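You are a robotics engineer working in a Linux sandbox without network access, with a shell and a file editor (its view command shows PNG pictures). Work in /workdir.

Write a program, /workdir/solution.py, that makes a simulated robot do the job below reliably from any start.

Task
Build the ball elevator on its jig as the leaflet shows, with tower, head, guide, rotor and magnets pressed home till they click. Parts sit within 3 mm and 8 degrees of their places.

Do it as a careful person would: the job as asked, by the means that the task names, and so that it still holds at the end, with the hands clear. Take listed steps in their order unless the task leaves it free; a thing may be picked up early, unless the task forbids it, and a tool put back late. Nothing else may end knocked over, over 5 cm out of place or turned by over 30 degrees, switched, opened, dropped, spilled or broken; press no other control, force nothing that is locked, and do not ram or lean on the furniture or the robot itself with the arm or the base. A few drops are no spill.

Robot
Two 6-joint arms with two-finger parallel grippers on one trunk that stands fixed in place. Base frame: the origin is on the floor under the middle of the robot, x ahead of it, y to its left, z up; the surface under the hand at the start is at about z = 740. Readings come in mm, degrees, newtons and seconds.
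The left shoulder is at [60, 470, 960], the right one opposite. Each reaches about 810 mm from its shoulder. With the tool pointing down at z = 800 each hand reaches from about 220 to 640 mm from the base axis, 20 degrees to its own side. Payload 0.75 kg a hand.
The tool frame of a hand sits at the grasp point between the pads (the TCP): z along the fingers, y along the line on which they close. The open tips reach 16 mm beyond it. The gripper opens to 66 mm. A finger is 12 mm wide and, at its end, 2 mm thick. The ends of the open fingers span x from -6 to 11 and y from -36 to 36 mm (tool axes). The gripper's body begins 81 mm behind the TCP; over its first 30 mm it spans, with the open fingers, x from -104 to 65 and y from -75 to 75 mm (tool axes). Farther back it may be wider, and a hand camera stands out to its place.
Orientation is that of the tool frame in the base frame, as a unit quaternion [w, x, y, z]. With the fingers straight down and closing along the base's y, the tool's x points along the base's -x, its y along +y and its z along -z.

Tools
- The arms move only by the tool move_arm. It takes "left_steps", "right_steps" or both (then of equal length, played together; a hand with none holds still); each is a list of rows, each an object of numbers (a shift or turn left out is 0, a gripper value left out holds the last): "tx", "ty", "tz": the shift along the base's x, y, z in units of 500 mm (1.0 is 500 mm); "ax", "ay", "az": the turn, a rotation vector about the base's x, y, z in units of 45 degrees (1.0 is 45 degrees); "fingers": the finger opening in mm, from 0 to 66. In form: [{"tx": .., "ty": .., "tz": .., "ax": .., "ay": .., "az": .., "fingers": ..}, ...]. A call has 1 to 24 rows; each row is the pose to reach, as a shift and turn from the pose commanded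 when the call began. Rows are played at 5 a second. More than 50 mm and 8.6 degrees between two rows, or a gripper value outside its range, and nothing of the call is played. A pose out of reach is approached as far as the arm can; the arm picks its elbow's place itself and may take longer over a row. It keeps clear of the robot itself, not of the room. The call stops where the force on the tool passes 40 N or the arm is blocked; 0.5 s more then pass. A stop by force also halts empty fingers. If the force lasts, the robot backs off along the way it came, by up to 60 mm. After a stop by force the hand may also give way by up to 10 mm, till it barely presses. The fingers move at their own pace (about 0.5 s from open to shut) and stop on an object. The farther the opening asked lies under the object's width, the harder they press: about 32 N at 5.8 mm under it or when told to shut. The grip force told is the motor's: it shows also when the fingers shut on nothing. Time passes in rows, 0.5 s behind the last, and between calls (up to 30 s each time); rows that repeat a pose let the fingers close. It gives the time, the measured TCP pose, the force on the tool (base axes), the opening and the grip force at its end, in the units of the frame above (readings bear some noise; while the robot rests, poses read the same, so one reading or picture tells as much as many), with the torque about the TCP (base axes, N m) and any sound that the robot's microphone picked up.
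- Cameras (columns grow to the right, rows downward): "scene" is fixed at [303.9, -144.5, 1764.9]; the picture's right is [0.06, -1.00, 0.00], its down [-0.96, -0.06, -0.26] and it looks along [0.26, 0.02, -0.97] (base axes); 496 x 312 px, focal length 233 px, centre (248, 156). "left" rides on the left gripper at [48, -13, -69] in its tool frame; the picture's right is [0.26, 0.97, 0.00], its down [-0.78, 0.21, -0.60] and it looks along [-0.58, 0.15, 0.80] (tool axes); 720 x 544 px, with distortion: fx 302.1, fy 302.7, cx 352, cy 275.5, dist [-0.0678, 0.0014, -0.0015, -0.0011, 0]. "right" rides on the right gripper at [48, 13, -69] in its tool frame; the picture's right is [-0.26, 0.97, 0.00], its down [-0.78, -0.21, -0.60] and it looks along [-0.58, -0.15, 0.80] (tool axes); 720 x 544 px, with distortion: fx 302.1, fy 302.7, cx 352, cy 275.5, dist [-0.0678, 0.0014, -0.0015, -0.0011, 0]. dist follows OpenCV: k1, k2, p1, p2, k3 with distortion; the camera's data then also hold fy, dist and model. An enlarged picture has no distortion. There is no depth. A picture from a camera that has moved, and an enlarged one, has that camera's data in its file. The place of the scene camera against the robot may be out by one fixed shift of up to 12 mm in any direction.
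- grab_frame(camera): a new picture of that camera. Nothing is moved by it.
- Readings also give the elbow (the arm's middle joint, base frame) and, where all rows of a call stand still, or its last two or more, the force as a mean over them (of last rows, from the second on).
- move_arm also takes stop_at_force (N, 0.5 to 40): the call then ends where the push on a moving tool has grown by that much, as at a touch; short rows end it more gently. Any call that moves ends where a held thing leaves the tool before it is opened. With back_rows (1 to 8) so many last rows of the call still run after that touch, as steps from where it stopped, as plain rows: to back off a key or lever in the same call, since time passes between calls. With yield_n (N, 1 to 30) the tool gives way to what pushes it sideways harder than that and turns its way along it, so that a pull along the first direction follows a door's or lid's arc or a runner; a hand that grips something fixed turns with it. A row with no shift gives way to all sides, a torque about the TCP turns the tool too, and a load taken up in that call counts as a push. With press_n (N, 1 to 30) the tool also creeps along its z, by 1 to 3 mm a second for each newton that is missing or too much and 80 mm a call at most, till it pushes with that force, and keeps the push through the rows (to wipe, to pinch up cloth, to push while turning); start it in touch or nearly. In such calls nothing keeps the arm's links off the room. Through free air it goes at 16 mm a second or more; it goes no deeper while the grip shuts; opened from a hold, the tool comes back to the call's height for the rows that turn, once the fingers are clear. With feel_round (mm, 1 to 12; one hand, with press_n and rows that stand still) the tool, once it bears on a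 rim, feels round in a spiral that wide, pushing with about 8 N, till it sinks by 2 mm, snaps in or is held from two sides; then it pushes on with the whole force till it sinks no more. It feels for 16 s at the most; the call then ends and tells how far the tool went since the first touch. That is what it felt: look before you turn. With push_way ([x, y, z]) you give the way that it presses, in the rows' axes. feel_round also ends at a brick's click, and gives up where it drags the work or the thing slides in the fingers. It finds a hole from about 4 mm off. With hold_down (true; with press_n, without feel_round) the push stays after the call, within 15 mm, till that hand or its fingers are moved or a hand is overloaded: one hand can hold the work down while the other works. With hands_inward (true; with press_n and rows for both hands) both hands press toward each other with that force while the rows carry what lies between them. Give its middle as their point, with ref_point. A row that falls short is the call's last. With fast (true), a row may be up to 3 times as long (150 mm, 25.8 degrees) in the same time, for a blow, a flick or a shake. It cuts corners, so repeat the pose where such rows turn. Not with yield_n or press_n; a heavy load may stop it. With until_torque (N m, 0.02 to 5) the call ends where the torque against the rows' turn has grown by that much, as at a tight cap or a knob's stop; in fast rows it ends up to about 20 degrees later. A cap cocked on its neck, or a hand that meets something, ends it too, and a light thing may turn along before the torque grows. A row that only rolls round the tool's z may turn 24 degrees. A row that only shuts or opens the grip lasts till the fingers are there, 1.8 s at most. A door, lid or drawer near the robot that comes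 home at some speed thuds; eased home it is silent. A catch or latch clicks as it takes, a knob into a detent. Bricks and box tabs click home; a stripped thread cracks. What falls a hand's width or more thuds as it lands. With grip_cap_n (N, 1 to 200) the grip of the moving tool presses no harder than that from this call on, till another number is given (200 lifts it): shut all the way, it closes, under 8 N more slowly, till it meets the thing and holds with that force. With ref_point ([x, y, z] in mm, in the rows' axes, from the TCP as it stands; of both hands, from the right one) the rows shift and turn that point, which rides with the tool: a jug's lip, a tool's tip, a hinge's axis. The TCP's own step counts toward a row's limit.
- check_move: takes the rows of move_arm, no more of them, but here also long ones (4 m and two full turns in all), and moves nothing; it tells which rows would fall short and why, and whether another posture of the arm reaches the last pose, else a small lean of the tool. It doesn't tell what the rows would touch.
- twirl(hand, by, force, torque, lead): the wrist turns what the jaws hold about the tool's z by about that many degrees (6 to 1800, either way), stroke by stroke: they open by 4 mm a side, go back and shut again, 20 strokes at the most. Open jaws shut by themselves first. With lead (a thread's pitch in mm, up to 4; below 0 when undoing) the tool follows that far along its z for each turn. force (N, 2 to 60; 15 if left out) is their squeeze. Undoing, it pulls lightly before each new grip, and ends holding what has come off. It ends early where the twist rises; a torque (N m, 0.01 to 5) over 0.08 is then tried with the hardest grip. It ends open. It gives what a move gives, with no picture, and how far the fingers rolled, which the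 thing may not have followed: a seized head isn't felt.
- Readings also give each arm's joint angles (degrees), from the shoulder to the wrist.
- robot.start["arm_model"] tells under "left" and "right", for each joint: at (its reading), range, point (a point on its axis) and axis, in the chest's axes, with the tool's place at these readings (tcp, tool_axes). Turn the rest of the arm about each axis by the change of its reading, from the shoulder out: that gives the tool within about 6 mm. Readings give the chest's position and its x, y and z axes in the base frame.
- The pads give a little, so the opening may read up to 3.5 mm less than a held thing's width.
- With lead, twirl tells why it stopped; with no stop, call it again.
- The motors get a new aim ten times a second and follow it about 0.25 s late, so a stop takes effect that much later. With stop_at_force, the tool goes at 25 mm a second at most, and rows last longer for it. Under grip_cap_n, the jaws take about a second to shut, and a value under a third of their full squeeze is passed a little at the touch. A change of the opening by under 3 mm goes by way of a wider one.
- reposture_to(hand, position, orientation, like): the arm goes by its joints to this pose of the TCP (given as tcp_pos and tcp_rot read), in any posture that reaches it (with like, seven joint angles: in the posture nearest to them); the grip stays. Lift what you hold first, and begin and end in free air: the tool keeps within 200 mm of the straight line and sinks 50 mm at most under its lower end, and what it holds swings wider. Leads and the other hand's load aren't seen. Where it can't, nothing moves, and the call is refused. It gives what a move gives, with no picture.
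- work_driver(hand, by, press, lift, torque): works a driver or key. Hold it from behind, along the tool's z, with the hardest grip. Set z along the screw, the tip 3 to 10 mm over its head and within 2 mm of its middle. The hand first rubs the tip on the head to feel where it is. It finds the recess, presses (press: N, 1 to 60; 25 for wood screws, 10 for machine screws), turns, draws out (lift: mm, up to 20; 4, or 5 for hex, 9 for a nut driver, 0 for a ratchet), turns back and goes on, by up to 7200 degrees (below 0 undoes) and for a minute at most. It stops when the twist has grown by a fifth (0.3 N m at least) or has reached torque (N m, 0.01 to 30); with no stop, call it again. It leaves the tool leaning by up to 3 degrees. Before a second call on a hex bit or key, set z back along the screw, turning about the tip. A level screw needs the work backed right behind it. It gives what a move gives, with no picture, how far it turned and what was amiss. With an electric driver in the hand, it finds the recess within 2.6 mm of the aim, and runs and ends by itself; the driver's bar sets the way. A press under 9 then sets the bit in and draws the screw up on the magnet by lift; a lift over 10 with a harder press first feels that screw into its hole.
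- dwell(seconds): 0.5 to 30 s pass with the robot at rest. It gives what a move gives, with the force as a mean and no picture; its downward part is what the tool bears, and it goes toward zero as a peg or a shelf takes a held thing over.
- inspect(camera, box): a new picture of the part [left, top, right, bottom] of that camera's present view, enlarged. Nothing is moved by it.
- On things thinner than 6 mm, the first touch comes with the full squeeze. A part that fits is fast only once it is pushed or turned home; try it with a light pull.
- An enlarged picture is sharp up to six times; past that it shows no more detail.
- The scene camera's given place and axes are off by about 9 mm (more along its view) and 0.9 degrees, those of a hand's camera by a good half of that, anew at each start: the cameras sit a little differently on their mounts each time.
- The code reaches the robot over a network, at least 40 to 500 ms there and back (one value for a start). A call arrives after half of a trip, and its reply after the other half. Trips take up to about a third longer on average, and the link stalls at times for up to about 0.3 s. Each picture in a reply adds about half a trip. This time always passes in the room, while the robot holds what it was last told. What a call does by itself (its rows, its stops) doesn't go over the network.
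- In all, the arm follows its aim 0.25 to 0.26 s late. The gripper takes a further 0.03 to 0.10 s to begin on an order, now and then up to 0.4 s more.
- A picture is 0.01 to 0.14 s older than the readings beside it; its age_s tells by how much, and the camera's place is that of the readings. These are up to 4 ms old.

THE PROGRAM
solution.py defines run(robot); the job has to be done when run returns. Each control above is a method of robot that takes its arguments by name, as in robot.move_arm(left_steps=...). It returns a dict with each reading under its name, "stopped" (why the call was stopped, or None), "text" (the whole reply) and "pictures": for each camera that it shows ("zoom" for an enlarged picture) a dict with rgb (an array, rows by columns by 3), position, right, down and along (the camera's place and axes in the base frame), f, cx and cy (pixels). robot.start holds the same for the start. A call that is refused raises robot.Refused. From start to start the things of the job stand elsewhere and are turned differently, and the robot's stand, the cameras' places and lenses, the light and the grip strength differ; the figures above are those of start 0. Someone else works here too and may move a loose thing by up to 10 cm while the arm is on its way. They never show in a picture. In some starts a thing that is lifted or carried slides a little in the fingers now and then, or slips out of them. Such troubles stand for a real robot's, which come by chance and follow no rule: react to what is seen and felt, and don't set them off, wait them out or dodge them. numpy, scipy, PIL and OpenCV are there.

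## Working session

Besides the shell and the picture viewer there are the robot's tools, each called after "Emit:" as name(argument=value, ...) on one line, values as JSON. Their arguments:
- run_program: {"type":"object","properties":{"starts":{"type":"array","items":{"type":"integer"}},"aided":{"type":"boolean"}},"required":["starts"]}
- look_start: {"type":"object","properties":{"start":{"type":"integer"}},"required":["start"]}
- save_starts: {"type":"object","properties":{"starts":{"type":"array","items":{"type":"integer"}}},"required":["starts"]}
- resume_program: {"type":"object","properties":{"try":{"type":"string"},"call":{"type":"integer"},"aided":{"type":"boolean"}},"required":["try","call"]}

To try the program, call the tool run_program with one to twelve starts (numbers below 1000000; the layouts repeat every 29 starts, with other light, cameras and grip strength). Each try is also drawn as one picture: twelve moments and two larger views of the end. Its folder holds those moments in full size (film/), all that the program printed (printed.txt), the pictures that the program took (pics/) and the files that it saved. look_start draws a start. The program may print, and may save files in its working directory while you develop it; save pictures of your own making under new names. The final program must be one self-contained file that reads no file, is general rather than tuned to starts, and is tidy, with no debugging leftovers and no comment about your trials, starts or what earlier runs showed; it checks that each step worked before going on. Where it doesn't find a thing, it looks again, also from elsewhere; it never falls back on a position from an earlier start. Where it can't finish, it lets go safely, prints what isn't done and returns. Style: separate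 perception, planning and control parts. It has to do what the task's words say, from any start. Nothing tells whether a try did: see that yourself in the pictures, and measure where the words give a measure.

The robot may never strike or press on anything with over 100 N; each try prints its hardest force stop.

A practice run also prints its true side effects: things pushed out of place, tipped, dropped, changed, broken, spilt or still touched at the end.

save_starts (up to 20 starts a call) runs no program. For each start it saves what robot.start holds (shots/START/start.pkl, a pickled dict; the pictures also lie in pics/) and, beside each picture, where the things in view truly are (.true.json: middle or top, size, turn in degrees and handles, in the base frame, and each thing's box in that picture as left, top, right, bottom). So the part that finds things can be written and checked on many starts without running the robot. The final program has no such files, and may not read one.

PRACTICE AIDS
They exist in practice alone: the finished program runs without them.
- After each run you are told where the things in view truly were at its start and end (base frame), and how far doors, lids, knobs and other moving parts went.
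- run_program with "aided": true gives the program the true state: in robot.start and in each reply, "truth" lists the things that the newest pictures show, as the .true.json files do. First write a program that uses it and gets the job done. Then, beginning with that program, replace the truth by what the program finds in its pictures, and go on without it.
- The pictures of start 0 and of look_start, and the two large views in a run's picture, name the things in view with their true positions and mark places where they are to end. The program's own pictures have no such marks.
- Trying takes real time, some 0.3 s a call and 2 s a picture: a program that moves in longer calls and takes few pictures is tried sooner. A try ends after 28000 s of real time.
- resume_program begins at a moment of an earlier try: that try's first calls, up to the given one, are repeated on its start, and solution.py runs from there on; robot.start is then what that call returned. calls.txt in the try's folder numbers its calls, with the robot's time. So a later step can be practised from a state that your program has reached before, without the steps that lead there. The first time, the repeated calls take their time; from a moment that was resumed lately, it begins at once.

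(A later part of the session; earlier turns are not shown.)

```bash
cd /workdir && cat src/80_handling.py
```

```text
# ======================================================================================================
# Control: taking parts, setting them down and putting them in
# ======================================================================================================

class Fitter(Bench):
    """The bench with the skills of handling parts."""

    def glance(self, arm, part, T):
        """The pose of a part as this hand's camera sees it from close by; it is expected near pose T."""
        if part in self.built:
            twist = inverse(part.T) @ arm.bias @ T
            self.line_up(arm, apply(arm.tool, PAD), 45)
            return inverse(arm.bias) @ part.T @ twist
        view = self.rig.look(arm, apply(T, part.shape.centre), part.shape.radius + 12)
        score, seen = find_near(view, part.kind, T, self.near(part))
        log("   glance", part.kind, score, apply(seen - T, part.shape.centre), gap(T, seen)[1])
        keep("glance", view, Thing(part.kind, seen))
        if score < SURE[part.kind] - 0.1:
            self.withdraw(arm)
            raise Missed("the %s isn't where it was" % part.kind)
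        return seen

    def seize(self, arm, part, twist, grasp, width):
        """Shuts the fingers on a part, turned by the twist, with the tool at the grasp in its frame.

        Gives the part's pose in the tool frame just before they shut.
        """
        rig, T, arm.bias = self.rig, part.T @ twist, np.eye(4)
        opening = widest_opening(arm.limb, T @ grasp, width, self.space(arm, [part], other=False))
        rig.grip(arm, opening)
        self.go(arm, arm.limb.posture(T @ grasp @ shift(z=-STAND_OFF)))
        for back in (14, 0):
            T = self.glance(arm, part, T)
            tool = T @ grasp @ shift(z=-back)
            rig.slide(arm, tool @ shift(z=-3), free=back > 0)
            rig.settle(arm, tool, unit(tool[:3, 2] - Z), np.array([1.2, 1, 1.3, 1.5, 1.5, 1.5]) + back / 20, pose(PAD), 3)
        if part is self.jig:
            self.feed(arm, shift(z=-2) @ T @ grasp, -Z, PAD, 2)
        rig.relax(arm)
        in_hand, arm.clasped = inverse(arm.tool) @ T, part
        rig.grip(arm, 0)
        log("   gripped", part.kind, arm.opening, width, difference(inverse(in_hand), grasp))
        if not -4 < arm.opening - width < 2:
            self.let_go(arm, width)
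            raise Missed("the fingers missed the %s" % part.kind)
        return in_hand

    def pick(self, arm, part, twist, grasp, width):
        """Takes a loose part and lifts it, and tells whether it did. A part that has been moved is found anew instead."""
        try:
            in_hand = self.seize(arm, part, twist, grasp, width)
        except Missed:
            log("MISSED", part.kind)
            self.find_again(part)
            return False
        self.map.drop(part)
        x, _, z, _, angle, _ = difference(pose(PAD), in_hand @ grasp @ pose(PAD))
        arm.held, arm.clasped = part, None
        arm.in_hand = shift(x, 0, z) @ turn_about(PAD, Y * angle) @ inverse(grasp)
        self.rig.slide(arm, shift(z=35) @ arm.tool, 40)
        self.check_hold(arm)
        return True

    def check_hold(self, arm):
        """Looks how the part lies in the fingers."""
        part = arm.held
        view = self.rig.look(arm, apply(arm.tool @ arm.in_hand, part.shape.centre), part.shape.radius + 6)
        in_hand = find_in_hand(view, part.kind, arm.in_hand, [Thing(each.kind, inverse(arm.bias) @ each.T) for each in self.built])
        if in_hand is not arm.in_hand: log("   hold", part.kind, arm.opening, difference(pose(PAD), in_hand @ inverse(arm.in_hand) @ pose(PAD)).round(1))
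        keep("hold", view, Thing(part.kind, arm.tool @ in_hand))
        if arm.opening < 2:
            raise Setback("the %s has left the fingers" % part.kind)
        arm.in_hand = in_hand

    def withdraw(self, arm, by=STAND_OFF):
        self.rig.slide(arm, arm.tool @ shift(z=-by))

    def let_go(self, arm, width=0):
        part, arm.held, arm.clasped = arm.held or arm.clasped, None, None
        space = self.space(arm, [part], other=False)
        self.rig.grip(arm, widest_opening(arm.limb, arm.bias @ arm.tool, max(width, arm.opening), space))
        self.withdraw(arm)

    def set_down(self, arm, goal):
        """Lays the held part down at this pose, and looks how it has come to lie."""
        part, tool, arm.bias = arm.held, goal @ inverse(arm.in_hand), np.eye(4)
        self.go(arm, arm.limb.posture(shift(z=35) @ tool))
        self.check_hold(arm)
        tool = goal @ inverse(arm.in_hand)
        self.rig.slide(arm, shift(z=5) @ tool)
        self.feed(arm, shift(z=-5) @ tool, -Z, apply(arm.in_hand, part.shape.centre), 2)
        part.local = arm.tool @ arm.in_hand
        self.let_go(arm)
        self.find_again(part)

    def rake(self, part):
        """Draws a part that can't be gripped where it lies to a handier place."""
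        side, opening, tools = rake_stroke(self.limbs, part, self.lying)
        arm = self.arms[side]
        log("RAKE", part.kind, tools[1][:3, 3], tools[3][:3, 3])
        self.go(arm, arm.limb.posture(tools[0]), opening)
        self.rig.slide(arm, shift(z=6) @ tools[1])
        self.rig.settle(arm, tools[1], -Z, 3, pose(PAD), 3)
        for tool in tools[2:]:
            self.rig.slide(arm, tool, 35)
        part.local = pose(0.8 * (tools[3] - tools[1])[:3, 3]) @ part.T
        self.lose(part)

    def slide_jig(self, path):
        """Takes the jig by its wall and slides it along these poses, as far as one hold allows."""
        side, index, count = jig_hold(self.limbs, path, Space(self.lying[1:]))
        arm, holds = self.arms[side], grasps("jig")
        log("SLIDE JIG", arm.hand, path[count - 1][:2, 3], turn_of(path[count - 1])[2], count)
        in_hand = self.seize(arm, self.jig, np.eye(4), holds.tools[index], holds.widths[index])
        with suppress(Setback):
            self.rig.haul(arm, path[2:count:2] @ inverse(path[0]) @ arm.tool)
        self.jig.local = arm.tool @ in_hand
        self.let_go(arm)
        self.locate_jig()

    def post_observer(self, arm, point):
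        """Brings the other hand's camera to where it sees this point from the side; tells whether it could."""
        observer = self.rig.other(arm)
        directions = heading(np.arange(0, 360, 15), np.array([[12], [25], [40], [55]])).reshape(-1, 3)
        postures, directions = lookouts(observer.limb, point, directions, (150, 200, 260, 330))
        eyes = apply_each(observer.limb.tool(postures), observer.limb.mount[:3, 3])
        own = unit(arm.limb.camera(arm.reading)[:3, 3] - point)
        costs = 3 * (directions @ own) ** 2 + norm(eyes - point, axis=1) / 150 + 0.3 * effort(postures, observer.q)
        screens = [Body(arm.tool, finger_shape(round(arm.opening))), Body(arm.tool, HAND_BODY)] + self.built
        spots = apply(arm.tool @ arm.in_hand, arm.held.shape.skin)
        costs += 4 * hidden_shares(spots[np.argsort(norm(spots - point, axis=1))[:24]], directions, screens)
        index = first_clear(observer.limb, postures, costs, observer.balls(), self.space(observer), 38)
        if index is not None:
            stations = find_path(observer.limb, observer.q, postures[index], observer.balls(), self.space(observer), self.margin)
            if stations is not None:
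                self.rig.follow(observer, joined(stations, 10))
                return True
        return False

    def best_hold(self, arm, part, other):
        """The cost, twist, grasp and width of this arm's best hold on a part of the elevator."""
        holds = grasps(part.kind)
        costs, twists = hold_costs(arm.limb, part.kind, holds, part.T, 0 * Z, self.space(arm, [part], other))
        costs += np.where(holds.costs < ONLY_TO_CARRY, holds.costs / 2, np.inf)
        best = costs.argmin()
        return costs[best], twists[best], holds.tools[best], holds.widths[best]

    def steadying_hold(self, arm, other):
        """The cost, part, twist, grasp and width with which this arm best steadies the elevator."""
        options = []
        for part in self.built:
            if part.kind in ("tower", "head"):
                cost, *hold = self.best_hold(arm, part, other)
                options.append((cost + 3 * (part.kind == "head"), part, *hold))
        return min(options, key=first)

    def fees(self, kind):
        """What it costs the other hand when each arm presses in a part of this kind."""
        return [self.steadying_hold(self.rig.other(arm), False)[0] if kind in LEVEL else 0 for arm in self.arms]

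    def steady(self, holder):
        cost, *hold = self.steadying_hold(holder, True)
        log("STEADY", hold[0].kind, cost, hold[2][:3, 2], apply(hold[2], PAD))
        if np.isinf(cost):
            raise Setback("the elevator can't be held")
        self.seize(holder, *hold)
        self.rig.relax(holder)

    def line_up(self, arm, point, radius, observed=False):
        """Measures the elevator round this point, and how far this arm's reckoning is off the map.

        If the other hand's camera observes, the held part is measured with it.
        """
        built, tool = self.built, Body(arm.bias @ arm.tool)
        views = [self.rig.look(arm, point, each) for each in (90, radius)]
        for view in views:
            view.camera.local, view.camera.on = arm.limb.mount, tool
        held = [Thing(arm.held.kind, arm.in_hand, tool)] if arm.held else []
        bodies, before = built + held, [part.local for part in built]
        free, pairs = [tool] + built[1:], list(itertools.product(views, built))
        ties = [Tie(tool, (1.5, 0.4), axes=pose(PAD))] + seat_ties(built[1:])
        if observed:
            view = self.rig.look(self.rig.other(arm), point, max(45, 1.5 * radius))
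            view.screens[1:] = [Body(np.eye(4), screen.shape, tool) for screen in view.screens[1:]]
            free += [view.camera] + held
            ties.append(camera_tie(view, point))
            pairs += [(view, body) for body in bodies if len(trace := Trace(view, body, bodies)) > 0.15 * trace.whole]
        measured = held * observed
        fit(pairs, free, ties + [sight_tie(part, tool, views[0].eye) for part in measured], (4, 3, 2), bodies, 120)
        pairs += itertools.product(views, measured)
        traces, _ = fit(pairs, free, ties + [hold_tie(part, tool, 0.5) for part in measured], (1.2, 0.7, 0.5), bodies, 120)
        support = mean_support(trace for trace in traces if trace.body in built and trace.view.limb is arm.limb)
        views += [view] * observed  # debug
        log("   line up", support, (apply(tool.T, PAD) - apply(arm.tool, PAD)).round(1), *[difference(arm.in_hand, part.local).round(1) for part in measured],
            " ".join("%s%d=%d" % (t.body.kind[:2], views.index(t.view), 100 * t.support()) for t in traces if len(t) > 20 and (t.body not in built or t.support() < .4)))
        for view in views: keep("line", view, *bodies)
        if support < 0.45:
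            for part, T in zip(built, before):
                part.local = T
            raise Setback("the elevator isn't where it was")
        arm.bias = tool.T @ inverse(arm.tool)
        for part in measured:
            arm.in_hand = part.local

    def enter(self, arm, mouth, nose, way, hole):
        """Takes the nose (a frame riding on the tool) into a hole whose mouth it should meet with the tool at this pose.

        Where it lands on the rim instead, it is lifted and tried where the hole is then likeliest to be.
        """
        def landing():
            return difference(mouth @ nose, arm.tool @ nose)[:3]

        def over():
            log("   try e", str(landing().round(1).tolist()).replace(" ", "").replace("0.", ".")[1:-1])
            return landing()[2] < -1.5 or rig.sounds > sounds

        rig, sounds = self.rig, self.rig.sounds
        for _ in range(3):
            target = mouth @ nose @ shift(*hole.likeliest()) @ inverse(nose)
            rig.settle(arm, pose(-2.5 * way) @ target, way, np.r_[0.6 * hole.leeway + 0.1, 2, 1.5, 1.5, 1.5], nose, 5)
            to_go = ((target - arm.tool) @ nose)[:3, 3]
            if norm(to_go - 2.5 * way) > 2.2:
                break
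            rig.nudge(arm, to_go + way)
            if over():
                return
            rig.nudge(arm, 1.5 * way)
            for force in hole.pushes:
                if over():
                    return
                rig.ease({arm: arm.bearing_aim(pose(2 * way) @ arm.tool, way, force * way, (arm.tool @ nose)[:3, 3])})
            if over():
                return
            hole.missed_at(landing()[:2])
        rig.relax(arm)

    def feed(self, arm, goal, way, nose, most):
        """Pushes the nose (tool frame) this way till a catch is heard, or it passes the goal or withstands so many N.

        The tool isn't turned meanwhile, since a turn would carry it aside. A hand that steadies the elevator pushes back.
        """
        rig, holder, sounds = self.rig, self.rig.other(arm), self.rig.sounds
        goal = pose(apply(goal, nose) - apply(arm.tool, nose)) @ arm.tool
        steadied = holder.clasped is not None
        stand, force, counter, trim = holder.tool, 0.0, 0.0, np.zeros(3)
        lever = steadied * (apply(goal, nose)[2] - TABLE - 9) / (apply(stand, PAD)[2] - TABLE - 9)
        short = (apply(goal, nose) - apply(arm.tool, nose)) @ way
        for _ in range(40):
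            ahead = (apply(arm.tool, nose) - apply(goal, nose)) @ way + (1.5 if short < 9 else 3)
            aims = {arm: arm.bearing_aim(pose(way * ahead + trim) @ goal, way, force * way, apply(arm.tool, nose))}
            if steadied:
                aims[holder] = holder.bearing_aim(stand, 0 * way, -(lever * force + counter) * way - 4 * Z, apply(stand, PAD))
            rig.ease(aims)
            given = (apply(holder.tool, PAD) - apply(stand, PAD)) @ way
            aside = np.cross(way, np.cross(apply(goal, nose) - apply(arm.tool, nose), way))
            trim = np.clip(trim + 0.6 * unit(aside) * max(norm(aside) - 0.6, 0), -2.5, 2.5)
            counter = np.clip(counter + 0.6 * given, -3, 5)
            before, short = short, (apply(goal, nose) - apply(arm.tool, nose)) @ way + lever * given
            log("   try", "%.0fN" % force, "%.1f/%.1f%s" % (short, norm(aside), "/%.1f" % given if steadied else ""))
            if rig.sounds > sounds or short < -3 or norm(aside) > 4 or force >= most and before - short < 0.3:
                break
            force = np.clip(force + (2 + force / 5 if before - short < 0.5 else -1.0 * (before - short > 2)), 0, most)
        rig.relax(*aims)

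    def insert(self, arm, host, seat):
        """Puts the held part into its seat on the host and lets go of it. If it won't go in, it is drawn back."""
        rig, part, join = self.rig, arm.held, JOINS[arm.held.kind]
        hole, force, inside, catches = Hole(join), join.force, join.depth - 1.3, rig.snaps - rig.pops

        def tool_at(height):
            return inverse(arm.bias) @ host.T @ seat @ approach(part.kind, height) @ inverse(arm.in_hand)

        def height():
            return apply(inverse(host.T @ seat) @ arm.bias @ arm.tool @ arm.in_hand, join.nose)[2] - join.nose[2]

        def measure(observed):
            self.check_hold(arm)
            self.line_up(arm, apply(arm.tool @ arm.in_hand, join.nose), 0.6 * part.shape.radius + 16, observed)

        arm.bias = np.eye(4)
        self.go(arm, arm.limb.posture(tool_at(35)))
        try:
            measure(False)
            rig.slide(arm, tool_at(join.depth + 8))
            observed = self.post_observer(arm, apply(host.T @ seat @ shift(z=join.depth + 4), join.nose))
            measure(observed)
            if part.kind in LEVEL:
                self.steady(rig.other(arm))
                measure(observed := False)
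            for _ in range(6):
                snaps, pops = rig.snaps, rig.pops
                if height() > inside:
                    way = unit((tool_at(join.depth) - tool_at(join.depth + 2))[:3, 3])
                    self.enter(arm, tool_at(join.depth), arm.in_hand @ pose(join.nose), way, hole)
                    if part.kind in LEVEL:
                        measure(observed)
                if height() < inside and rig.sounds == snaps + pops:
                    self.feed(arm, tool_at(0), -(tool_at(0) @ arm.in_hand)[:3, 2], apply(arm.in_hand, join.nose), force)
                    measure(observed)
                log("FED", part.kind, difference(host.T @ seat @ pose(join.nose), arm.bias @ arm.tool @ arm.in_hand @ pose(join.nose)).round(1), rig.snaps, rig.pops)
                if height() < 4 and rig.snaps - rig.pops > catches:
                    return
                if height() < 1.5 and (rig.snaps > snaps or not join.clicks or force > 1.5 * join.force):
                    return
                if rig.pops > pops and part.kind in LEVEL:
                    raise Setback("a catch has let go")
                if height() < inside and force < 1.5 * join.force:
                    force *= 1.3
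                else:
                    rig.slide(arm, tool_at(join.depth + 5), free=False)
                    measure(observed)
                    force = join.force
            raise Setback("the %s didn't go in" % part.kind)
        finally:
            if height() < min(4, join.depth - 2) and gap(arm.tool @ arm.in_hand, tool_at(0) @ arm.in_hand)[0] < 6:
                part.local, part.seat, part.on = inverse(host.T) @ arm.bias @ arm.tool @ arm.in_hand, seat, host
                rig.relax(arm)
                self.let_go(arm)
            else:
                for out in (join.depth + 2, 35):
                    if height() < out:
                        rig.slide(arm, pose((tool_at(out) - tool_at(height()))[:3, 3]) @ arm.tool, free=False)
            if rig.other(arm).clasped:
                self.let_go(rig.other(arm))

    def press(self, part):
        """Takes hold of a part of the elevator, and presses it home once more; tells whether it could be reached.

        The foot, which only lies in its pocket, is lifted and set in anew.
        """
        join = JOINS[part.kind]
        handle = next((thing for thing in self.built if part.kind == "foot" and thing.on is part), part)
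        holds = [self.best_hold(arm, handle, False) for arm in self.arms]
        costs = np.add([hold[0] for hold in holds], self.fees(part.kind))
        arm = self.arms[costs.argmin()]
        log("PRESS", part.kind, costs)
        if np.isinf(costs.min()):
            return False
        if part.kind in LEVEL:
            self.steady(self.rig.other(arm))
        self.seize(arm, handle, *holds[costs.argmin()][1:])
        in_hand = inverse(arm.bias @ arm.tool) @ part.T
        goal = inverse(arm.bias) @ part.on.T @ part.seat @ inverse(in_hand)
        way, to_go = -(goal @ in_hand)[:3, 2], apply(goal, PAD) - apply(arm.tool, PAD)
        if part.kind == "foot":
            for tool in (shift(z=7) @ arm.tool, shift(z=12) @ goal):
                self.rig.slide(arm, tool, 25, free=False)
            self.enter(arm, shift(z=join.depth) @ goal, in_hand, way, Hole(join))
        elif norm(np.cross(way, to_go)) > 1.5:
            self.rig.slide(arm, pose(-way * max(0, to_go @ way)) @ goal, 15, free=False)
        self.feed(arm, goal, way, PAD, 1.3 * join.force)
        part.local = inverse(part.on.T) @ arm.bias @ arm.tool @ in_hand
        for each in (arm, self.rig.other(arm)):
            if each.clasped:
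                self.let_go(each)
        return True
```

```bash
cd /workdir && cat src/90_job.py
```

```text
# ======================================================================================================
# The job
# ======================================================================================================

class Job(Fitter):
    """Goes through the leaflet's steps, checks each, and starts a step over where it went wrong."""

    MOST_ROUNDS, MOST_SETBACKS, MOST_SECONDS = 120, 10, 4200

    def __init__(self, robot):
        super().__init__(robot)
        self.site, self.sited, self.finished = None, False, False
        self.setbacks, self.unsettled = 0, False
        self.shunned = {kind: np.zeros((2, len(grasps(kind).costs))) for kind in PARTS}
        self.pressed, self.supports = Counter(), {}
        self.caught, self.pops_reckoned = set(), 0   # the parts whose catches are known to hold

    def build(self):
        for _ in range(self.MOST_ROUNDS):
            save(self, _STATE["calls"])
            try:
                self.advance()
            except (Setback, self.rig.robot.Refused) as setback:
                print("Starting a step over:", setback)
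                log("SETBACK", setback)
                self.setbacks, self.unsettled = self.setbacks + 1, True
            if self.finished:
                return
            if self.setbacks > self.MOST_SETBACKS or self.rig.time > self.MOST_SECONDS:
                break
        raise Setback("too many steps had to be done over")

    def advance(self):
        """Does the next thing that has to be done."""
        if self.site is None:
            self.things, self.jig = [], None
            self.calibrate()
            self.survey()
            self.site, self.unsettled = Site(self.limbs), False
        elif self.unsettled:
            self.recover()
        elif not self.sited and len(self.built) == 1:
            self.site_jig()
        elif loose := self.loose_parts():
            self.mend(loose[0])
        elif steps := self.open_steps():
            self.bring(*steps[0])
        else:
            self.audit((-60, 60))
            if not self.loose_parts() and not self.open_steps():
                for arm in self.arms:
                    self.go(arm, PARKED)
                self.finished = True

    def open_steps(self):
        """The kind, host and seat of each part that is still to go onto what is built, in the leaflet's order."""
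        steps = []
        for kind, join in JOINS.items():
            taken = [part.seat[:3, 3] for part in self.built if part.kind == kind]
            for host in (thing for thing in self.built if thing.kind == join.host):
                seats = [turn(Z * 120 * place) @ join.seat for place in range(PARTS.count(kind))]
                steps += [(kind, host, seat) for seat in sorted(seats, key=lambda seat: (host.T @ seat)[2, 3])
                          if all(norm(seat[:3, 3] - spot) > 20 for spot in taken)]
        return steps

    def site_jig(self):
        """One step towards having the jig where both arms can work on it."""
        path, blockers = self.site.way(self.jig, self.lying)
        carried = [arm.held for arm in self.arms if arm.held]
        if not len(path):
            self.sited = True
        elif carried or blockers:
            part = (carried + blockers)[0]
            self.carry(Route(self.limbs, part, self.lying, reserved=[Thing("jig", T) for T in path[::4]]))
        else:
            self.slide_jig(path)

    def bring(self, kind, host, seat):
        """Gets a part of this kind into its seat, or one leg of the way there."""
        def candidates():
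            return [thing for thing in self.things if thing.kind == kind and thing not in self.built]

        if not candidates():
            self.search()
        if not candidates():
            raise Setback("the %s can't be found" % kind)
        carried = [arm.held for arm in self.arms if arm.held]
        part = (carried + candidates())[0]
        if part.kind == kind:
            self.carry(Route(self.limbs, part, self.lying, host, seat, self.fees(kind)))
        else:
            self.carry(Route(self.limbs, part, self.lying))

    def carry(self, route):
        """Takes a part, unless it is held already, and brings it to the route's next stop."""
        part = route.part
        arm = next((arm for arm in self.arms if arm.held is part), None)
        may_fit = arm is None or self.setbacks % 2 == 1
        if arm is None:
            hold = route.first_hold(part.T, self.shunned[part.kind])
            if hold is None:
                return self.rake(part)
            side, index, twist = hold
            arm, tools = self.arms[side], route.holds.tools
            log("PICK", part.kind, arm.hand, tools[index][:3, 2], tools[index][:3, 1], route.holds.widths[index])
            self.shunned[part.kind][side] += 0.5 * (np.abs(tools[:, :3, :3] - tools[index, :3, :3]).max((1, 2)) < 0.3) * (self.setbacks > 0)
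            if not self.pick(arm, part, twist, tools[index], route.holds.widths[index]):
                self.setbacks += 1
                return
        goal, final = route.goal(arm.limb, arm.in_hand, arm.opening, may_fit)
        if final:
            self.insert(arm, route.host, inverse(route.host.T) @ goal)
            self.audit((0,))
            if part in self.built:
                self.setbacks = 0
        else:
            log("SET DOWN", goal[:3, 3])
            self.set_down(arm, goal)

    def audit(self, asides):
        """Looks at the elevator with both cameras. A part that isn't on it after all is looked for."""
        top = max(apply(thing.T, thing.shape.corners)[:, 2].max() for thing in self.built)
        middle = np.r_[self.jig.centre[:2], (top + TABLE) / 2]
        views = [self.view(arm, middle, 85, self.towards(arm, middle, 35, aside), 230, 25)
                 for aside in asides for arm in self.arms if not arm.held]
        supports = self.supports = fit_elevator(views, self.built)
        log("audit", self.rig.snaps - self.rig.pops, *["%s %d z%.1f %.1f/%.0f" % (p.kind[:3], 100 * supports.get(p, -.01), difference(p.seat, p.local)[2], *gap(p.seat, p.local)) for p in self.built[1:]])
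        for view in views: keep("audit", view, *self.built)
        if supports.get(self.jig, 1) < 0.45:
            raise Setback("the elevator isn't where it was")
        gone = [part for part in self.built[1:] if supports.get(part, 1) < 0.42
                and all(supports.get(rider, 0) < 0.42 for rider in self.built if part in rider.chain())]
        if gone and len(asides) < 3:
            return self.audit((-55, 10, 55))
        for part in gone:
            self.forget(part)
        for _ in PARTS:
            found = [find_in_seat(views, *step, self.built) for step in self.open_steps() if step[0] in self.missing()]
            if not any(found):
                break
            self.things.append(next(filter(None, found)))
        self.reckon_clicks()
        if gone:
            self.search_near(self.jig.centre)

    def reckon_clicks(self):
        """After a pop every catch is in doubt, till the clicks add up again or each part has been pressed once more."""
        rig, clicking = self.rig, {part for part in self.built[1:] if JOINS[part.kind].clicks}
        if rig.pops > self.pops_reckoned:
            self.caught, self.pops_reckoned = set(), rig.pops
        if rig.snaps - rig.pops >= len(clicking) or clicking <= self.caught:
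            self.caught, rig.snaps = clicking, rig.pops + len(clicking)

    def in_doubt(self, part):
        return JOINS[part.kind].clicks and part not in self.caught

    def fault(self, part):
        """How far a part is seen to stand out of its seat, where 1 is as much as is let pass."""
        x, y, out, *turned = difference(part.seat, part.local)
        shut_in = part.kind in ("motor", "cover") and any(other.kind == "head" for other in self.built)
        if shut_in or out < -2.5 or self.supports.get(part, 0) < 0.5:
            return 0.0
        return max(norm((x, y, max(out, 0))) / 2.2, norm(turned) / (3 if part.kind in ("foot", "tower", "head") else 6.5))

    def loose_parts(self):
        """The parts that stand out of their seats or whose catches are in doubt, the worst first."""
        loose = [part for part in self.built[1:] if self.pressed[part] < 3 and (self.fault(part) > 1 or self.in_doubt(part))]
        return sorted(loose, key=lambda part: self.pressed[part] - self.fault(part) - JOINS[part.kind].force / 15
                      - 10 * (part.kind == "foot"))

    def mend(self, part):
        carried = [arm.held for arm in self.arms if arm.held]
        if carried:
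            return self.carry(Route(self.limbs, carried[0], self.lying))
        self.pressed[part] += 1
        if self.press(part):
            self.caught |= {part, part.on} if part.kind == "head" else {part}
        self.audit((0,))
        if not any(self.fault(each) > 1 or self.in_doubt(each) for each in self.built[1:]):
            self.pressed.clear()

    def recover(self):
        """Gets the hands clear after a setback, and finds the jig and any dropped part anew."""
        for arm in self.arms:
            if arm.clasped:
                self.rig.relax(arm)
                self.let_go(arm)
        dropped = []
        for arm in self.arms:
            if arm.held:
                self.rig.grip(arm, 0)
                if arm.opening < 2:
                    arm.held.local = arm.tool @ arm.in_hand
                    dropped.append(arm.held)
                    self.things.remove(arm.held)
                    arm.held = None
        before = self.jig.T
        self.locate_jig()
        self.sited &= np.less(gap(before, self.jig.T), (15, 8)).all()
        self.unsettled = False
        if len(self.built) > 1:
            self.audit((-40, 40))
        for part in dropped:
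            self.search_near(part.centre)

    def give_up(self):
        """Puts down what is carried, lets go of the rest and takes the hands away, as far as that can be done."""
        for arm in self.arms:
            with suppress(Exception):
                if arm.clasped:
                    self.let_go(arm)
                if arm.held:
                    self.set_down(arm, Route(self.limbs, arm.held, self.lying).goal(arm.limb, arm.in_hand, arm.opening, False)[0])
            with suppress(Exception):
                self.go(arm, PARKED)

    def shortcomings(self):
        parts = self.built[1:]
        lacks = ["%d %s not in" % (count, kind) for kind, count in (Counter(PARTS) - Counter(part.kind for part in parts)).items()]
        lacks += ["the %s is out of its seat" % part.kind for part in parts if self.fault(part) > 1.35]
        return lacks + ["the %s wasn't heard to click" % part.kind for part in parts if self.in_doubt(part)]


def run(robot):
    job = Job(robot)
    try:
        job.build()
    except Exception as error:
        print("Stopped:", error)
        job.give_up()
    lacks = job.shortcomings()
    print("Not done: " + "; ".join(lacks) if lacks else "The ball elevator is built.")
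```

```bash
cd /workdir && cat src/55_grasps.py src/20_shapes.py
```

```text
# ======================================================================================================
# Planning: how to hold the parts
# ======================================================================================================

# Where the pads meet a part: the point between them, the line along which they close, the width, and a cost.
PINCHES = {
    "jig": [((0, 42.2 * side, 14), Y, 25.5, 0) for side in (1, -1)] + [((60.3 * side, 0, 14), X, 29.5, 2) for side in (1, -1)],
    "foot": [((5, 0, 10), Y, 58, 0), ((38.4, 0, 10.5), X, 13.2, 2), ((4, 20, 7), Z, 14, 5), ((4, -20, 7), Z, 14, 5)],
    "tower": [((0, 0, 36), Y, 42, 0), ((0, 0, 50), Y, 42, 0.3), ((0, 15, 36), X, 29, 1.5), ((0, -15, 36), X, 29, 1.5)],
    "cover": [((4.7, 0, 28.7), Y, 25.9, 0), ((4.7, 0, 28.7), X, 9.4, 0), ((2, 0, 17), Z, 34, 5)],
    "motor": [((5, 0, 4), Y, 16, 0), ((4, 0, 1), Y, 16, 0.2), ((21, 0, 0), Y, 20, 3), ((19, 0, 0), Z, 16, 3),
              ((11.5, 0, 0), X, 43.6, 6)],
    "head": [((-3, 4, 51.5), Y, 40.15, 0), ((-3.2, 8, 50.5), X, 36.5, 0.8), ((0, 0, 6), Y, 42, 3)],
    "guide": [((-1, -0.8, 7), Y, 13.3, 0), ((-20, -5.5, 6.6), Z, 13.2, 2), ((-24.2, -13.3, 6.6), Z, 13.2, 2.5),
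              ((-24.6, -14.5, 6.6), heading(-24), 8.4, 4), ((-10.6, -10.5, 6.6), heading(38), 52.5, 7)],
    "rotor": [((0, 0, 17), heading(angle), 15.7, 0) for angle in (0, 30)] + [((24, 0, 4.8), Y, 9.7, 4)],
    "magnet": [((0, 0, 12), Y, 10, 0), ((0, 0, 13.2), Y, 10, 0.7), ((0, 0, 7.5), Z, 15, 4)],
}
ONLY_TO_CARRY = 3   # a pinch that costs so much isn't used to put the part in
STAND_OFF = 45.0
Grasps = namedtuple("Grasps", "tools widths costs")   # the tool poses are in the part's frame


@lru_cache(maxsize=None)
def same_ways(kind):
    """The turns of a part that make no difference to the elevator."""
    if kind == "magnet":
        return np.array([twin @ turn(Z * angle) for twin in twins(kind) for angle in range(0, 360, 15)])
    return np.array(twins(kind)[:1 if kind == "motor" else None])


@lru_cache(maxsize=None)
def grasps(kind):
    """The ways to hold a part."""
    found = []
    for point, line, width, cost in PINCHES[kind]:
        balls = hand_balls(None, width + 1.5)
        balls = np.vstack([balls - (0, 0, back, 0) for back in (0, 8, 16, 30)])
        for angle, side in itertools.product(range(0, 360, 10), (1, -1)[:1 if kind == "magnet" else 2]):
            tool = pose(point, axes_from(X if line[2] else -Z, side * line)) @ turn(Y * angle) @ pose(-PAD)
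            if (SHAPES[kind].distance(apply(tool, balls[:, :3])) > balls[:, 3]).all():
                found.append((tool, width, cost))
    return Grasps(*(np.array(column) for column in zip(*found)))


def reach_costs(limb, tools, out):
    """What it costs the joints to come to each tool pose along its z, and to leave it this way; and the postures."""
    stations = np.stack([tools, tools @ shift(z=-12), tools @ shift(z=-STAND_OFF), pose(out * 12) @ tools,
                         pose(out * 35) @ tools], -3)
    postures = limb.posture(stations)
    room = limb.room(postures).min(-1)
    smooth = np.ptp(postures, axis=-2).max(-1) < 40
    return np.where(smooth & (room > 0), 6 / (np.abs(room) + 4), np.inf), postures


def hold_costs(limb, kind, holds, T, out, space=None):
    """For each grasp of a part at pose T its cost, and the turn of the part that suits it best.

    Without a space, only the level on which the part lies is kept clear of.
    """
    tools, widths = T @ same_ways(kind)[:, None] @ holds.tools, holds.widths
    costs = np.full(tools.shape[:2], np.inf)
    for width in np.unique(widths):
        balls = hand_balls(limb, min(width + 6, WIDE_OPEN))
        level = TABLE if space else apply(T, SHAPES[kind].corners)[:, 2].min()
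        height = (tools[..., 2, :3] @ balls[:, :3].T - 1.3 * balls[:, 3]).min(-1) + tools[..., 2, 3] - level
        chosen = (height > 1) & (widths == width)
        reach, postures = reach_costs(limb, tools[chosen], out)
        clearance, good = np.minimum(height[chosen], 8), np.isfinite(reach)
        if space and good.any():
            clearance[good] = space.clearance(limb, postures[good].reshape(-1, 6), balls, 8).reshape(good.sum(), -1).min(1)
        costs[chosen] = reach + np.where(clearance > 0.2, 3 / (np.abs(clearance) + 0.7), np.inf)
    costs += 0.5 * (1 + tools[..., 2, 2]) + 0.5 * (1 + tools[..., :3, 2] @ out)
    return costs.min(0), same_ways(kind)[costs.argmin(0)]


def widest_opening(limb, tool, width, space):
    """The opening with which to come to a grasp, or leave it."""
    postures = limb.posture(np.array([tool @ shift(z=-back) for back in (0, 6, 14, 30)]))
    openings = np.minimum(width + np.array([18, 13, 9, 6]), WIDE_OPEN)
    clearances = np.array([space.clearance(limb, postures, hand_balls(limb, opening), 3).min() for opening in openings])
    return openings[np.argmax(clearances > clearances.max() - 0.3)]


@lru_cache(maxsize=None)
def steady_rests(kind):
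    """The ways of lying in which a part can be set down, each with a cost."""
    if kind == "magnet":
        return list(zip(rests(kind), (0, 5)))
    found = []
    for rest in rests(kind)[:1 if kind == "motor" else None]:
        corners, middle = apply(rest, SHAPES[kind].corners), apply(rest, SHAPES[kind].middle)
        sides = ConvexHull(corners[corners[:, 2] < 0.3, :2]).equations
        tipping = np.arctan2(-(sides[:, :2] @ middle[:2] + sides[:, 2]).max(), middle[2]) / RAD
        if tipping > 7:
            found.append((rest, 20 / tipping))
    return sorted(found, key=lambda item: item[1] - item[0][2, 2])[:6]


def free_spots(things, radius, wishes):
    """For each wished place the nearest one where a part of this size has room on the table or a tray."""
    table = next(thing for thing in things if thing.kind == "table")
    spots = np.array([(x, y, 0.0) for x in range(240, 600, 15) for y in range(-420, 421, 15)])
    spots = spots[apply(inverse(table.T), spots)[:, 0] > radius - 375]
    spots[:, 2] = [level_at(spot, things) for spot in spots]
    room = np.full(len(spots), 60.0)
    for thing in things:
        for T, half in BULK[thing.kind]["tray" in thing.kind:]:
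            room = np.minimum(room, box_distance(spots + 5 * Z, thing.T @ T, half) - radius - 15 * (thing.kind in PINCHES))
    penalty = np.where(room > 4, 1500 / (np.abs(room) + 5), np.inf)
    return np.unique([spots[np.argmin(norm(spots[:, :2] - wish, axis=1) + penalty)] for wish in wishes], axis=0)


class Route:
    """The cheapest way for a part to its seat: in one hold, or set down and taken anew once or twice.

    Without a seat, the part is only put aside.
    """

    DETOUR = 6.0
    SWAY = 2.5   # how far aside a hand may stray at the seat
    WISHES = [(280, 0), (430, 0), (370, 220), (370, -220)]

    def __init__(self, limbs, part, things, host=None, seat=None, fees=(0, 0), reserved=()):
        """The fees are for putting the part in with each limb; it isn't set down where the reserved things are to go."""
        self.limbs, self.part, self.kind, self.holds = limbs, part, part.kind, grasps(part.kind)
        others = [thing for thing in things if thing is not part]
        self.space, self.things, self.stops = Space(others), others + list(reserved), None
        self.host, self.seat, self.at_seat, self.seat_fees = host, None, np.zeros((2, len(self.holds.costs))), fees
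        if host is not None:
            self.seat = host.T @ seat
            swayed = [Thing(host.kind, pose(self.seat[:3, :3] @ sway) @ host.T) for sway in self.SWAY * heading(range(0, 360, 90))]
            self.seat_space = Space(others + swayed)
            self.at_seat = np.array([self.seat_costs(limb, self.holds)[0] + fee for limb, fee in zip(limbs, fees)])
            self.at_seat += np.where(self.holds.costs < ONLY_TO_CARRY, self.holds.costs / 2, np.inf)

    def seat_costs(self, limb, holds):
        return hold_costs(limb, self.kind, holds, self.seat, self.seat[:3, 2], self.seat_space)

    def lying_costs(self, T, space):
        return np.array([hold_costs(limb, self.kind, self.holds, T, Z, space)[0] for limb in self.limbs]) + self.holds.costs / 2

    def lay_out_stops(self):
        shape = SHAPES[self.kind]
        period = {"rotor": 120, "magnet": 180}.get(self.kind, 360)
        self.stops, self.fees = zip(*[(pose(spot) @ turn(Z * yaw) @ rest, self.DETOUR + fee)
                                      for spot in free_spots(self.things, 0.85 * shape.radius, self.WISHES)
                                      for rest, fee in steady_rests(self.kind)
                                      for yaw in range(0, 30 if self.kind == "magnet" and not fee else period, 30)])
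        self.at_stops, self.checked = np.array([self.lying_costs(T, None) for T in self.stops]), set()

    def best_stop(self, arrival):
        """The cost and index of the best stop, by a function that gives the cost of getting the part to each."""
        if self.stops is None:
            self.lay_out_stops()
        while True:
            onward = (self.at_stops + self.at_seat).min((1, 2)) + self.fees
            by_another = (self.at_stops + onward[:, None, None]).min(0)
            totals = arrival() + np.minimum(onward, (self.at_stops + by_another).min((1, 2)) + self.fees)
            best = totals.argmin()
            if best in self.checked:
                return totals[best], best
            self.at_stops[best] = self.lying_costs(self.stops[best], self.space)
            self.checked.add(best)

    def first_hold(self, T, shunned):
        """Which limb takes the part at pose T, by which grasp, and with which turn of the part; or None."""
        taking = self.lying_costs(T, self.space) + shunned
        totals = taking + (np.inf if self.seat is None else self.at_seat)
        if totals.min() > taking.min() + self.at_seat.min() + self.DETOUR + 1:
            cost, stop = self.best_stop(lambda: (self.at_stops + taking).min((1, 2)))
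            if cost < totals.min():
                totals = self.at_stops[stop] + taking
        if np.isinf(totals.min()):
            return None
        side, index = np.unravel_index(totals.argmin(), totals.shape)
        log("   route", self.kind, totals.min(), taking[side, index], self.at_seat[side, index], "best", taking.min(1), self.at_seat.min(1))
        return side, index, hold_costs(self.limbs[side], self.kind, self.holds, T, Z, self.space)[1][index]

    def goal(self, limb, in_hand, width, may_fit):
        """The pose to which to bring the part as it is held, and whether that is its seat."""
        hold = Grasps(inverse(in_hand)[None], np.array([width]), np.zeros(1))
        if may_fit and self.seat is not None:
            (direct,), (twist,) = self.seat_costs(limb, hold)
            if direct + self.seat_fees[self.limbs.index(limb)] < self.at_seat.min() + self.DETOUR + 2:
                return self.seat @ twist, True
        if self.stops is None:
            self.lay_out_stops()
        arrivals = [hold_costs(limb, self.kind, hold, T, Z, self.space) for T in self.stops]
        cost, stop = self.best_stop(lambda: np.concatenate([costs for costs, _ in arrivals]))
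        if np.isinf(cost):
            raise Setback("nowhere to take the %s as it is held" % self.kind)
        return self.stops[stop] @ arrivals[stop][1][0], False


def approach(kind, height):
    """A part's pose against its seat as it comes in; motor and head come from the front a little, to miss the cover."""
    ahead = np.interp(height - JOINS[kind].depth, (-1.3, 2.5, 6, 27), (0, 0.95, 4.5, 7)) * (kind in ("motor", "head"))
    return shift(-ahead, 0, height)


class Hole:
    """Where a join's hole is likely to be, against where it is seen, and the pushes (N) with which it is tried."""

    SPOTS = np.array(list(itertools.product(np.linspace(-2.2, 2.2, 23), repeat=2)))

    def __init__(self, join):
        self.leeway, self.pushes = np.array(join.leeway), np.arange(2, 0.6 * join.force + 1, 3)
        self.belief = (1 + np.sum(self.SPOTS ** 2, axis=1) / 0.8) ** -2

    def chances(self, spot):
        return np.exp(-np.sum(((self.SPOTS - spot) / self.leeway) ** 4, axis=1))

    def likeliest(self):
        return max(self.SPOTS, key=lambda spot: self.belief @ self.chances(spot))

    def missed_at(self, spot):
        self.belief *= 1 - 0.7 * self.chances(spot)


def rake_stroke(limbs, part, things, length=55):
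    """A stroke with the fingertips that draws a part to a handier place: the limb, the opening and the tool poses."""
    space, own = Space([thing for thing in things if thing is not part]), Space([part])
    skin, middle = apply(part.T, part.shape.skin), apply(part.T, part.shape.middle)
    options = []
    for side, azimuth, lean, roll in itertools.product((0, 1), range(0, 360, 30), (0, 25, 40, 52), (1, -1)):
        limb, way = limbs[side], heading(azimuth)
        opening = 0.35 * np.ptp(skin @ np.cross(Z, way))
        balls = hand_balls(limb, opening)
        tool = pose(np.r_[middle[:2], skin[:, 2].min() + 4 + lean / 15], axes_from(heading(azimuth + 180, lean - 90), roll * np.cross(Z, way)))
        starts = np.array([pose(-way * back) @ tool @ pose(-PAD) for back in range(110, 0, -3)])
        start = starts[max(0, np.argmax(own.gaps(placed(balls, starts), 2).min(1) < 1) - 3)]
        tools = np.array([pose(way * along + Z * up) @ start for along, up in
                          ((-8, 45), (0, 0), (length / 2, 0), (length + 8, 0), (length - 4, 6), (length - 12, 45))])
        postures = limb.posture(tools)
        if limb.room(postures).min() > 0 and space.clearance(limb, postures, balls, 2).min() > 1:
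            rooms = [space.gaps(np.pad(skin + way * along + Z, ((0, 0), (0, 1))), 25, False).min() for along in range(11, length + 1, 11)]
            reach = min(norm((middle + way * length - each.shoulder)[:2]) for each in limbs)
            options.append((abs(reach - 450) / 25 - rooms[-1] / 10 + 5 * np.sum(np.less(rooms, 0)) + lean / 60, side, opening, tools))
    if not options:
        raise Setback("the %s can't be reached" % part.kind)
    return min(options, key=first)[1:]

# ======================================================================================================
# The kit and the fingers (a part's front is its -x, its top its +z, as it sits in the elevator)
# ======================================================================================================

TABLE = 740.0
MIDDLE = np.array([460, -60, TABLE])
TRAY_FLOOR = 4.0
ROTOR_ARM = 47.2


def tenon(outline, depth, chamfer):
    outline = np.asarray(outline, float)
    return np.vstack([prism(outline, chamfer - depth, 0),
                      prism(outline - chamfer * np.sign(outline - outline.mean(0)), -depth, 0)])


def oblong(x0, x1, y0, y1):
    return list(itertools.product((x0, x1), (y0, y1)))


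def jig_shape():
    pocket = mirrored([(-45.55, 14.2), (-30.25, 29.5), (40.3, 29.5), (45.55, 24.2)])
    return Shape(carved([prism(rounded(-75, 75, -55, 55, 7.5), 2.5, 14)], prism(pocket, 9, 20)), "blue", 2.0)


def foot_shape():
    body = np.vstack([prism(mirrored([(-45, 14), (-30, 29), (40, 29), (45, 24)]), 1.45, 14),
                      prism(mirrored([(-43.5, 13.4), (-29.4, 27.5), (39.4, 27.5), (43.5, 23.4)]), 0, 0)])
    socket = prism(mirrored([(11.3, 14.3), (31.8, 10.2)]), 5.1, 20)
    ramp = prism([(-22.15, 12.5), (8.3, 10.15), (8.3, 20), (-22.15, 20)], -16.25, -1.75, 0)
    groove = np.vstack([prism(circle(8, (0, 19.75)), -45.1, -45.1, 0), prism(circle(8, (0, 18.5)), -16, -16, 0)])
    return Shape(carved([body], socket, ramp, groove), "plain", 1.3)


def tower_shape():
    arch = np.vstack([circle(6.9, (0, 29.35)), [(-6.9, 5.65), (6.9, 5.65)]])
    body = carved([prism(rounded(-14.52, 14.52, -21, 21, 1.4), 0, 62.3)],
                  box(-20, 20, -8.27, 8.27, 54.3, 80), box(-11.87, 20, -10.27, 10.27, 54.3, 80),
                  box(8.97, 12.23, -13.25, 13.25, 42.5, 80), box(8.97, 20, -8, 8, 42.5, 80),
                  box(-11.25, 5.25, 13.1, 18.15, 54.5, 80), box(-8.72, 2.72, -18.15, -13.1, 54.5, 80),
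                  prism(arch, -20, 20, 0))
    return Shape(body + [tenon(mirrored([(-10, 14), (10, 10.05)]), 9.3, 1.15)])


def head_shape():
    waist = box(-11.45, 11.45, -13.15, 13.5, 28.6, 28.6)
    legs = carved([np.vstack([box(-11.45, 11.45, -21, 21, 0, 11.9), waist])], box(-20, 20, -10.5, 10.5, -1, 8.4))
    top = carved([np.vstack([waist, box(-21.45, 15.05, -16.05, 24.1, 47, 56.8)])],
                 prism(mirrored([(-17.28, 4.28), (-0.76, 3.02)]) + (0, 15.6), 48.6, 80),
                 prism(circle(8.23, (0, 62.36)), -40, 40, 0))
    tenons = [tenon(oblong(-8, 8, 13.35, 17.9), 8, 0.95), tenon(oblong(-5.45, 5.45, -17.9, -13.35), 8, 0.95)]
    return Shape(legs + top + tenons)


def cover_shape():
    plate = np.vstack([box(0, 2.65, -12.95, 12.95, 0.9, 34), box(0.9, 1.75, -11.9, 11.9, 0, 0)])
    return Shape([plate, box(0, 9.4, -12.95, 12.95, 23.45, 34)], "green", 0.8)


def guide_shape():
    outer = [(-12.5, 3.93), (-19.95, 0.61), (-25.06, -4.96), (-28.73, -12.54), (-30.79, -20.41), (-31.17, -26.75)]
    inner = [(-12.5, -5.5), (-14.02, -7.97), (-17.07, -9.35), (-19.68, -14.08), (-24.6, -23.57), (-26.24, -28.49)]
    wall = [prism(outer[i:i + 2] + inner[i:i + 2], 0, 13.2) for i in range(5)]
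    peg = tenon(mirrored([(-8.1, 3.97), (8.1, 2.83)]), 8.1, 1.0)
    return Shape(wall + [box(-13.15, 10, -7.45, 5.85, 0, 13.2), peg], "green", 0.8)


def motor_shape():
    can = prism(circle(10.26), 13.77, 30.64, 0)
    can = clipped(clipped(can, np.array([0, 0, 1, -8.08])), np.array([0, 0, -1, -8.08]))
    cap = prism(oblong(-6.35, 6.35, -8.2, 8.2) + oblong(-10.04, 10.04, -3.1, 3.1), 30.64, 34, 0)
    plates = [prism(rounded(-8.2, 8.2, -8.2, 8.2, 0.8), x, x + 1.08, 0) for x in (0, 6.15, 12.69)]
    shaft = np.vstack([prism(circle(2.05), -9.8, 0, 0), prism(circle(1.0), -10.5, 0, 0)])
    pieces = [can, cap, shaft, prism(circle(4.14), -1.02, 0, 0), box(0, 13.77, -7.3, 7.3, -6.4, 6.4)] + plates
    return Shape([0.98 * piece for piece in pieces], "plain", 0.8)


def rotor_shape():
    """The rotor lies on its back, with the knob along +z."""
    ring = carved([prism(circle(7.85, (ROTOR_ARM, 0)), 0, 9.6)], prism(circle(5.1, (ROTOR_ARM, 0)), 2.95, 20))
    arm = ring + [box(0, ROTOR_ARM - 6, -4.83, 4.83, 0, 9.6)]
    arms = [apply(turn(Z * angle), piece) for angle in (0, 120, 240) for piece in arm]
    return Shape(arms + [prism(circle(10.85), 0, 9.6), prism(circle(7.78), 9.6, 22.5)], "green", 1.2)


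def tray_shape(holders):
    rim = carved([prism(rounded(-110, 110, -110, 110, 6), 0, 10)], prism(rounded(-107, 107, -107, 107, 3), 4, 20))
    return Shape(rim + holders, "plain", 3.0)


RINGS = [(-80, 72), (-40, 72), (0, 72)]
SHAPES = {
    "jig": jig_shape(), "foot": foot_shape(), "tower": tower_shape(), "cover": cover_shape(),
    "motor": motor_shape(), "head": head_shape(), "guide": guide_shape(), "rotor": rotor_shape(),
    "magnet": Shape([np.vstack([prism(circle(5), 0.7, 14.3), prism(circle(4.3), 0, 15)])], "plain", 0.8),
    "leaflet": Shape([prism([(-96, 0), (96, 0), (38, 265)], -210, 210, 1)], "plain", 6.0),
    "table": Shape([box(-400, 400, -625, 625, -25, 0)], "plain", 20.0),
    "dark tray": tray_shape([box(64, 77, 35.5, 73, 4, 19)]),
    "white tray": tray_shape([prism(rounded(24, 86, 38, 90, 4), 4, 13)] + [prism(circle(9, c, 12), 4, 9) for c in RINGS]),
}
PARTS = ("foot", "tower", "cover", "motor", "head", "guide", "rotor", "magnet", "magnet", "magnet")
LEVEL = ("rotor", "magnet")   # these go in level, while the other hand steadies the elevator

# How each part joins the elevator: what it goes into and at which pose, how deep it goes along its own -z, the point
# that goes in first and how far aside (x, y) that still finds its hole, the push (N) that it needs at most, whether it
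# clicks, and its play (mm, degrees) once it is in.
Join = namedtuple("Join", "host seat depth nose leeway force clicks play")
JOINS = {
    "foot": Join("jig", shift(z=9), 5, (0, 0, 0), (1.2, 1.2), 4, False, (0.4, 0.4, 0.2, 0.4, 0.3, 0.5)),
    "tower": Join("foot", shift(21.55, 0, 15), 8.3, (0, 0, -9), (1.1, 1.1), 9, True, (0.2, 0.2, 0.3, 0.4, 0.4, 0.6)),
    "cover": Join("tower", shift(9.35, 0, 42.45), 19.8, (1.3, 0, 0), (0.55, 1.1), 4, False, (0.3, 0.3, 0.2, 0.5, 0.8, 0.5)),
    "motor": Join("tower", shift(-23.9, 0, 62.3), 8, (12, 0, -8), (1, 0.45), 4, False, (0.6, 0.3, 0.3, 0.6, 1.5, 0.8)),
    "head": Join("tower", shift(-3, 0, 62.6), 7.7, (0, 0, -8), (0.9, 0.9), 15, True, (0.2, 0.2, 0.4, 0.5, 0.6, 0.5)),
    "guide": Join("head", shift(-8.8, 15.8, 56.8), 8.1, (0, 0, -8.1), (1, 1), 6, True, (0.3, 0.3, 0.3, 1, 1, 1)),
    "rotor": Join("motor", pose((-1.3, 0, 0), axes_from(-X, -Y)), 9, (0, 0, 0), (1, 1), 5, True, (0.2, 0.2, 0.5, 0.5, 0.5, 3)),
    "magnet": Join("rotor", shift(ROTOR_ARM, 0, 2.95), 6.65, (0, 0, 0), (0.8, 0.8), 3.5, True, (0.2, 0.2, 0.5, 1.5, 1.5, 1)),
}
USUAL_RESTS = {"cover": 5, "guide": 12, "magnet": 2}


def twins(kind):
    """The turns that leave a part as it looks."""
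    if kind == "rotor":
        return [turn(Z * angle) for angle in (0, 120, 240)]
    return [np.eye(4)] + [turn(X * 180)] * (kind == "motor") + [turn_about((0, 0, 7.5), X * 180)] * (kind == "magnet")


FINGER_END = np.vstack([box(-1.23, 8.66, 0, 1.69, 15.26, 15.26), box(-17.58, 17.81, 4.59, 21.62, -30, -30)])
FINGER_BACK = [np.vstack([box(-16, 15.5, 3.2, 17.5, -24, -24), box(-24, 27, 4, 26, -42, -50), box(-21, 20, 5, 26, -58, -58)]),
               box(-21, 19, 0, 24, -81, -56)]
HAND_BODY = Shape([box(-20, 16, -74, 74, -103, -78), box(-28, 26, -28, 28, -230, -100), box(-110, -28, -22, 22, -138, -96),
                   box(16, 70, -26, 26, -100, -68)], "black")
PAD = np.array([3.7, 0, 13.5])
WIDE_OPEN = 66.0


@lru_cache(maxsize=32)
def finger_shape(opening, whole=True):
    """Both fingers in the tool frame; without their back parts, they keep only the edges that are exact."""
    pieces = [FINGER_END] + FINGER_BACK * whole
    shape = Shape([(piece + Y * opening / 2) * (1, side, 1) for piece in pieces for side in (1, -1)], "black", 0.7)
    if not whole:
        shape.edges = tuple(a[shape.edges[0][:, 2] > -18] for a in shape.edges)
    return shape
```

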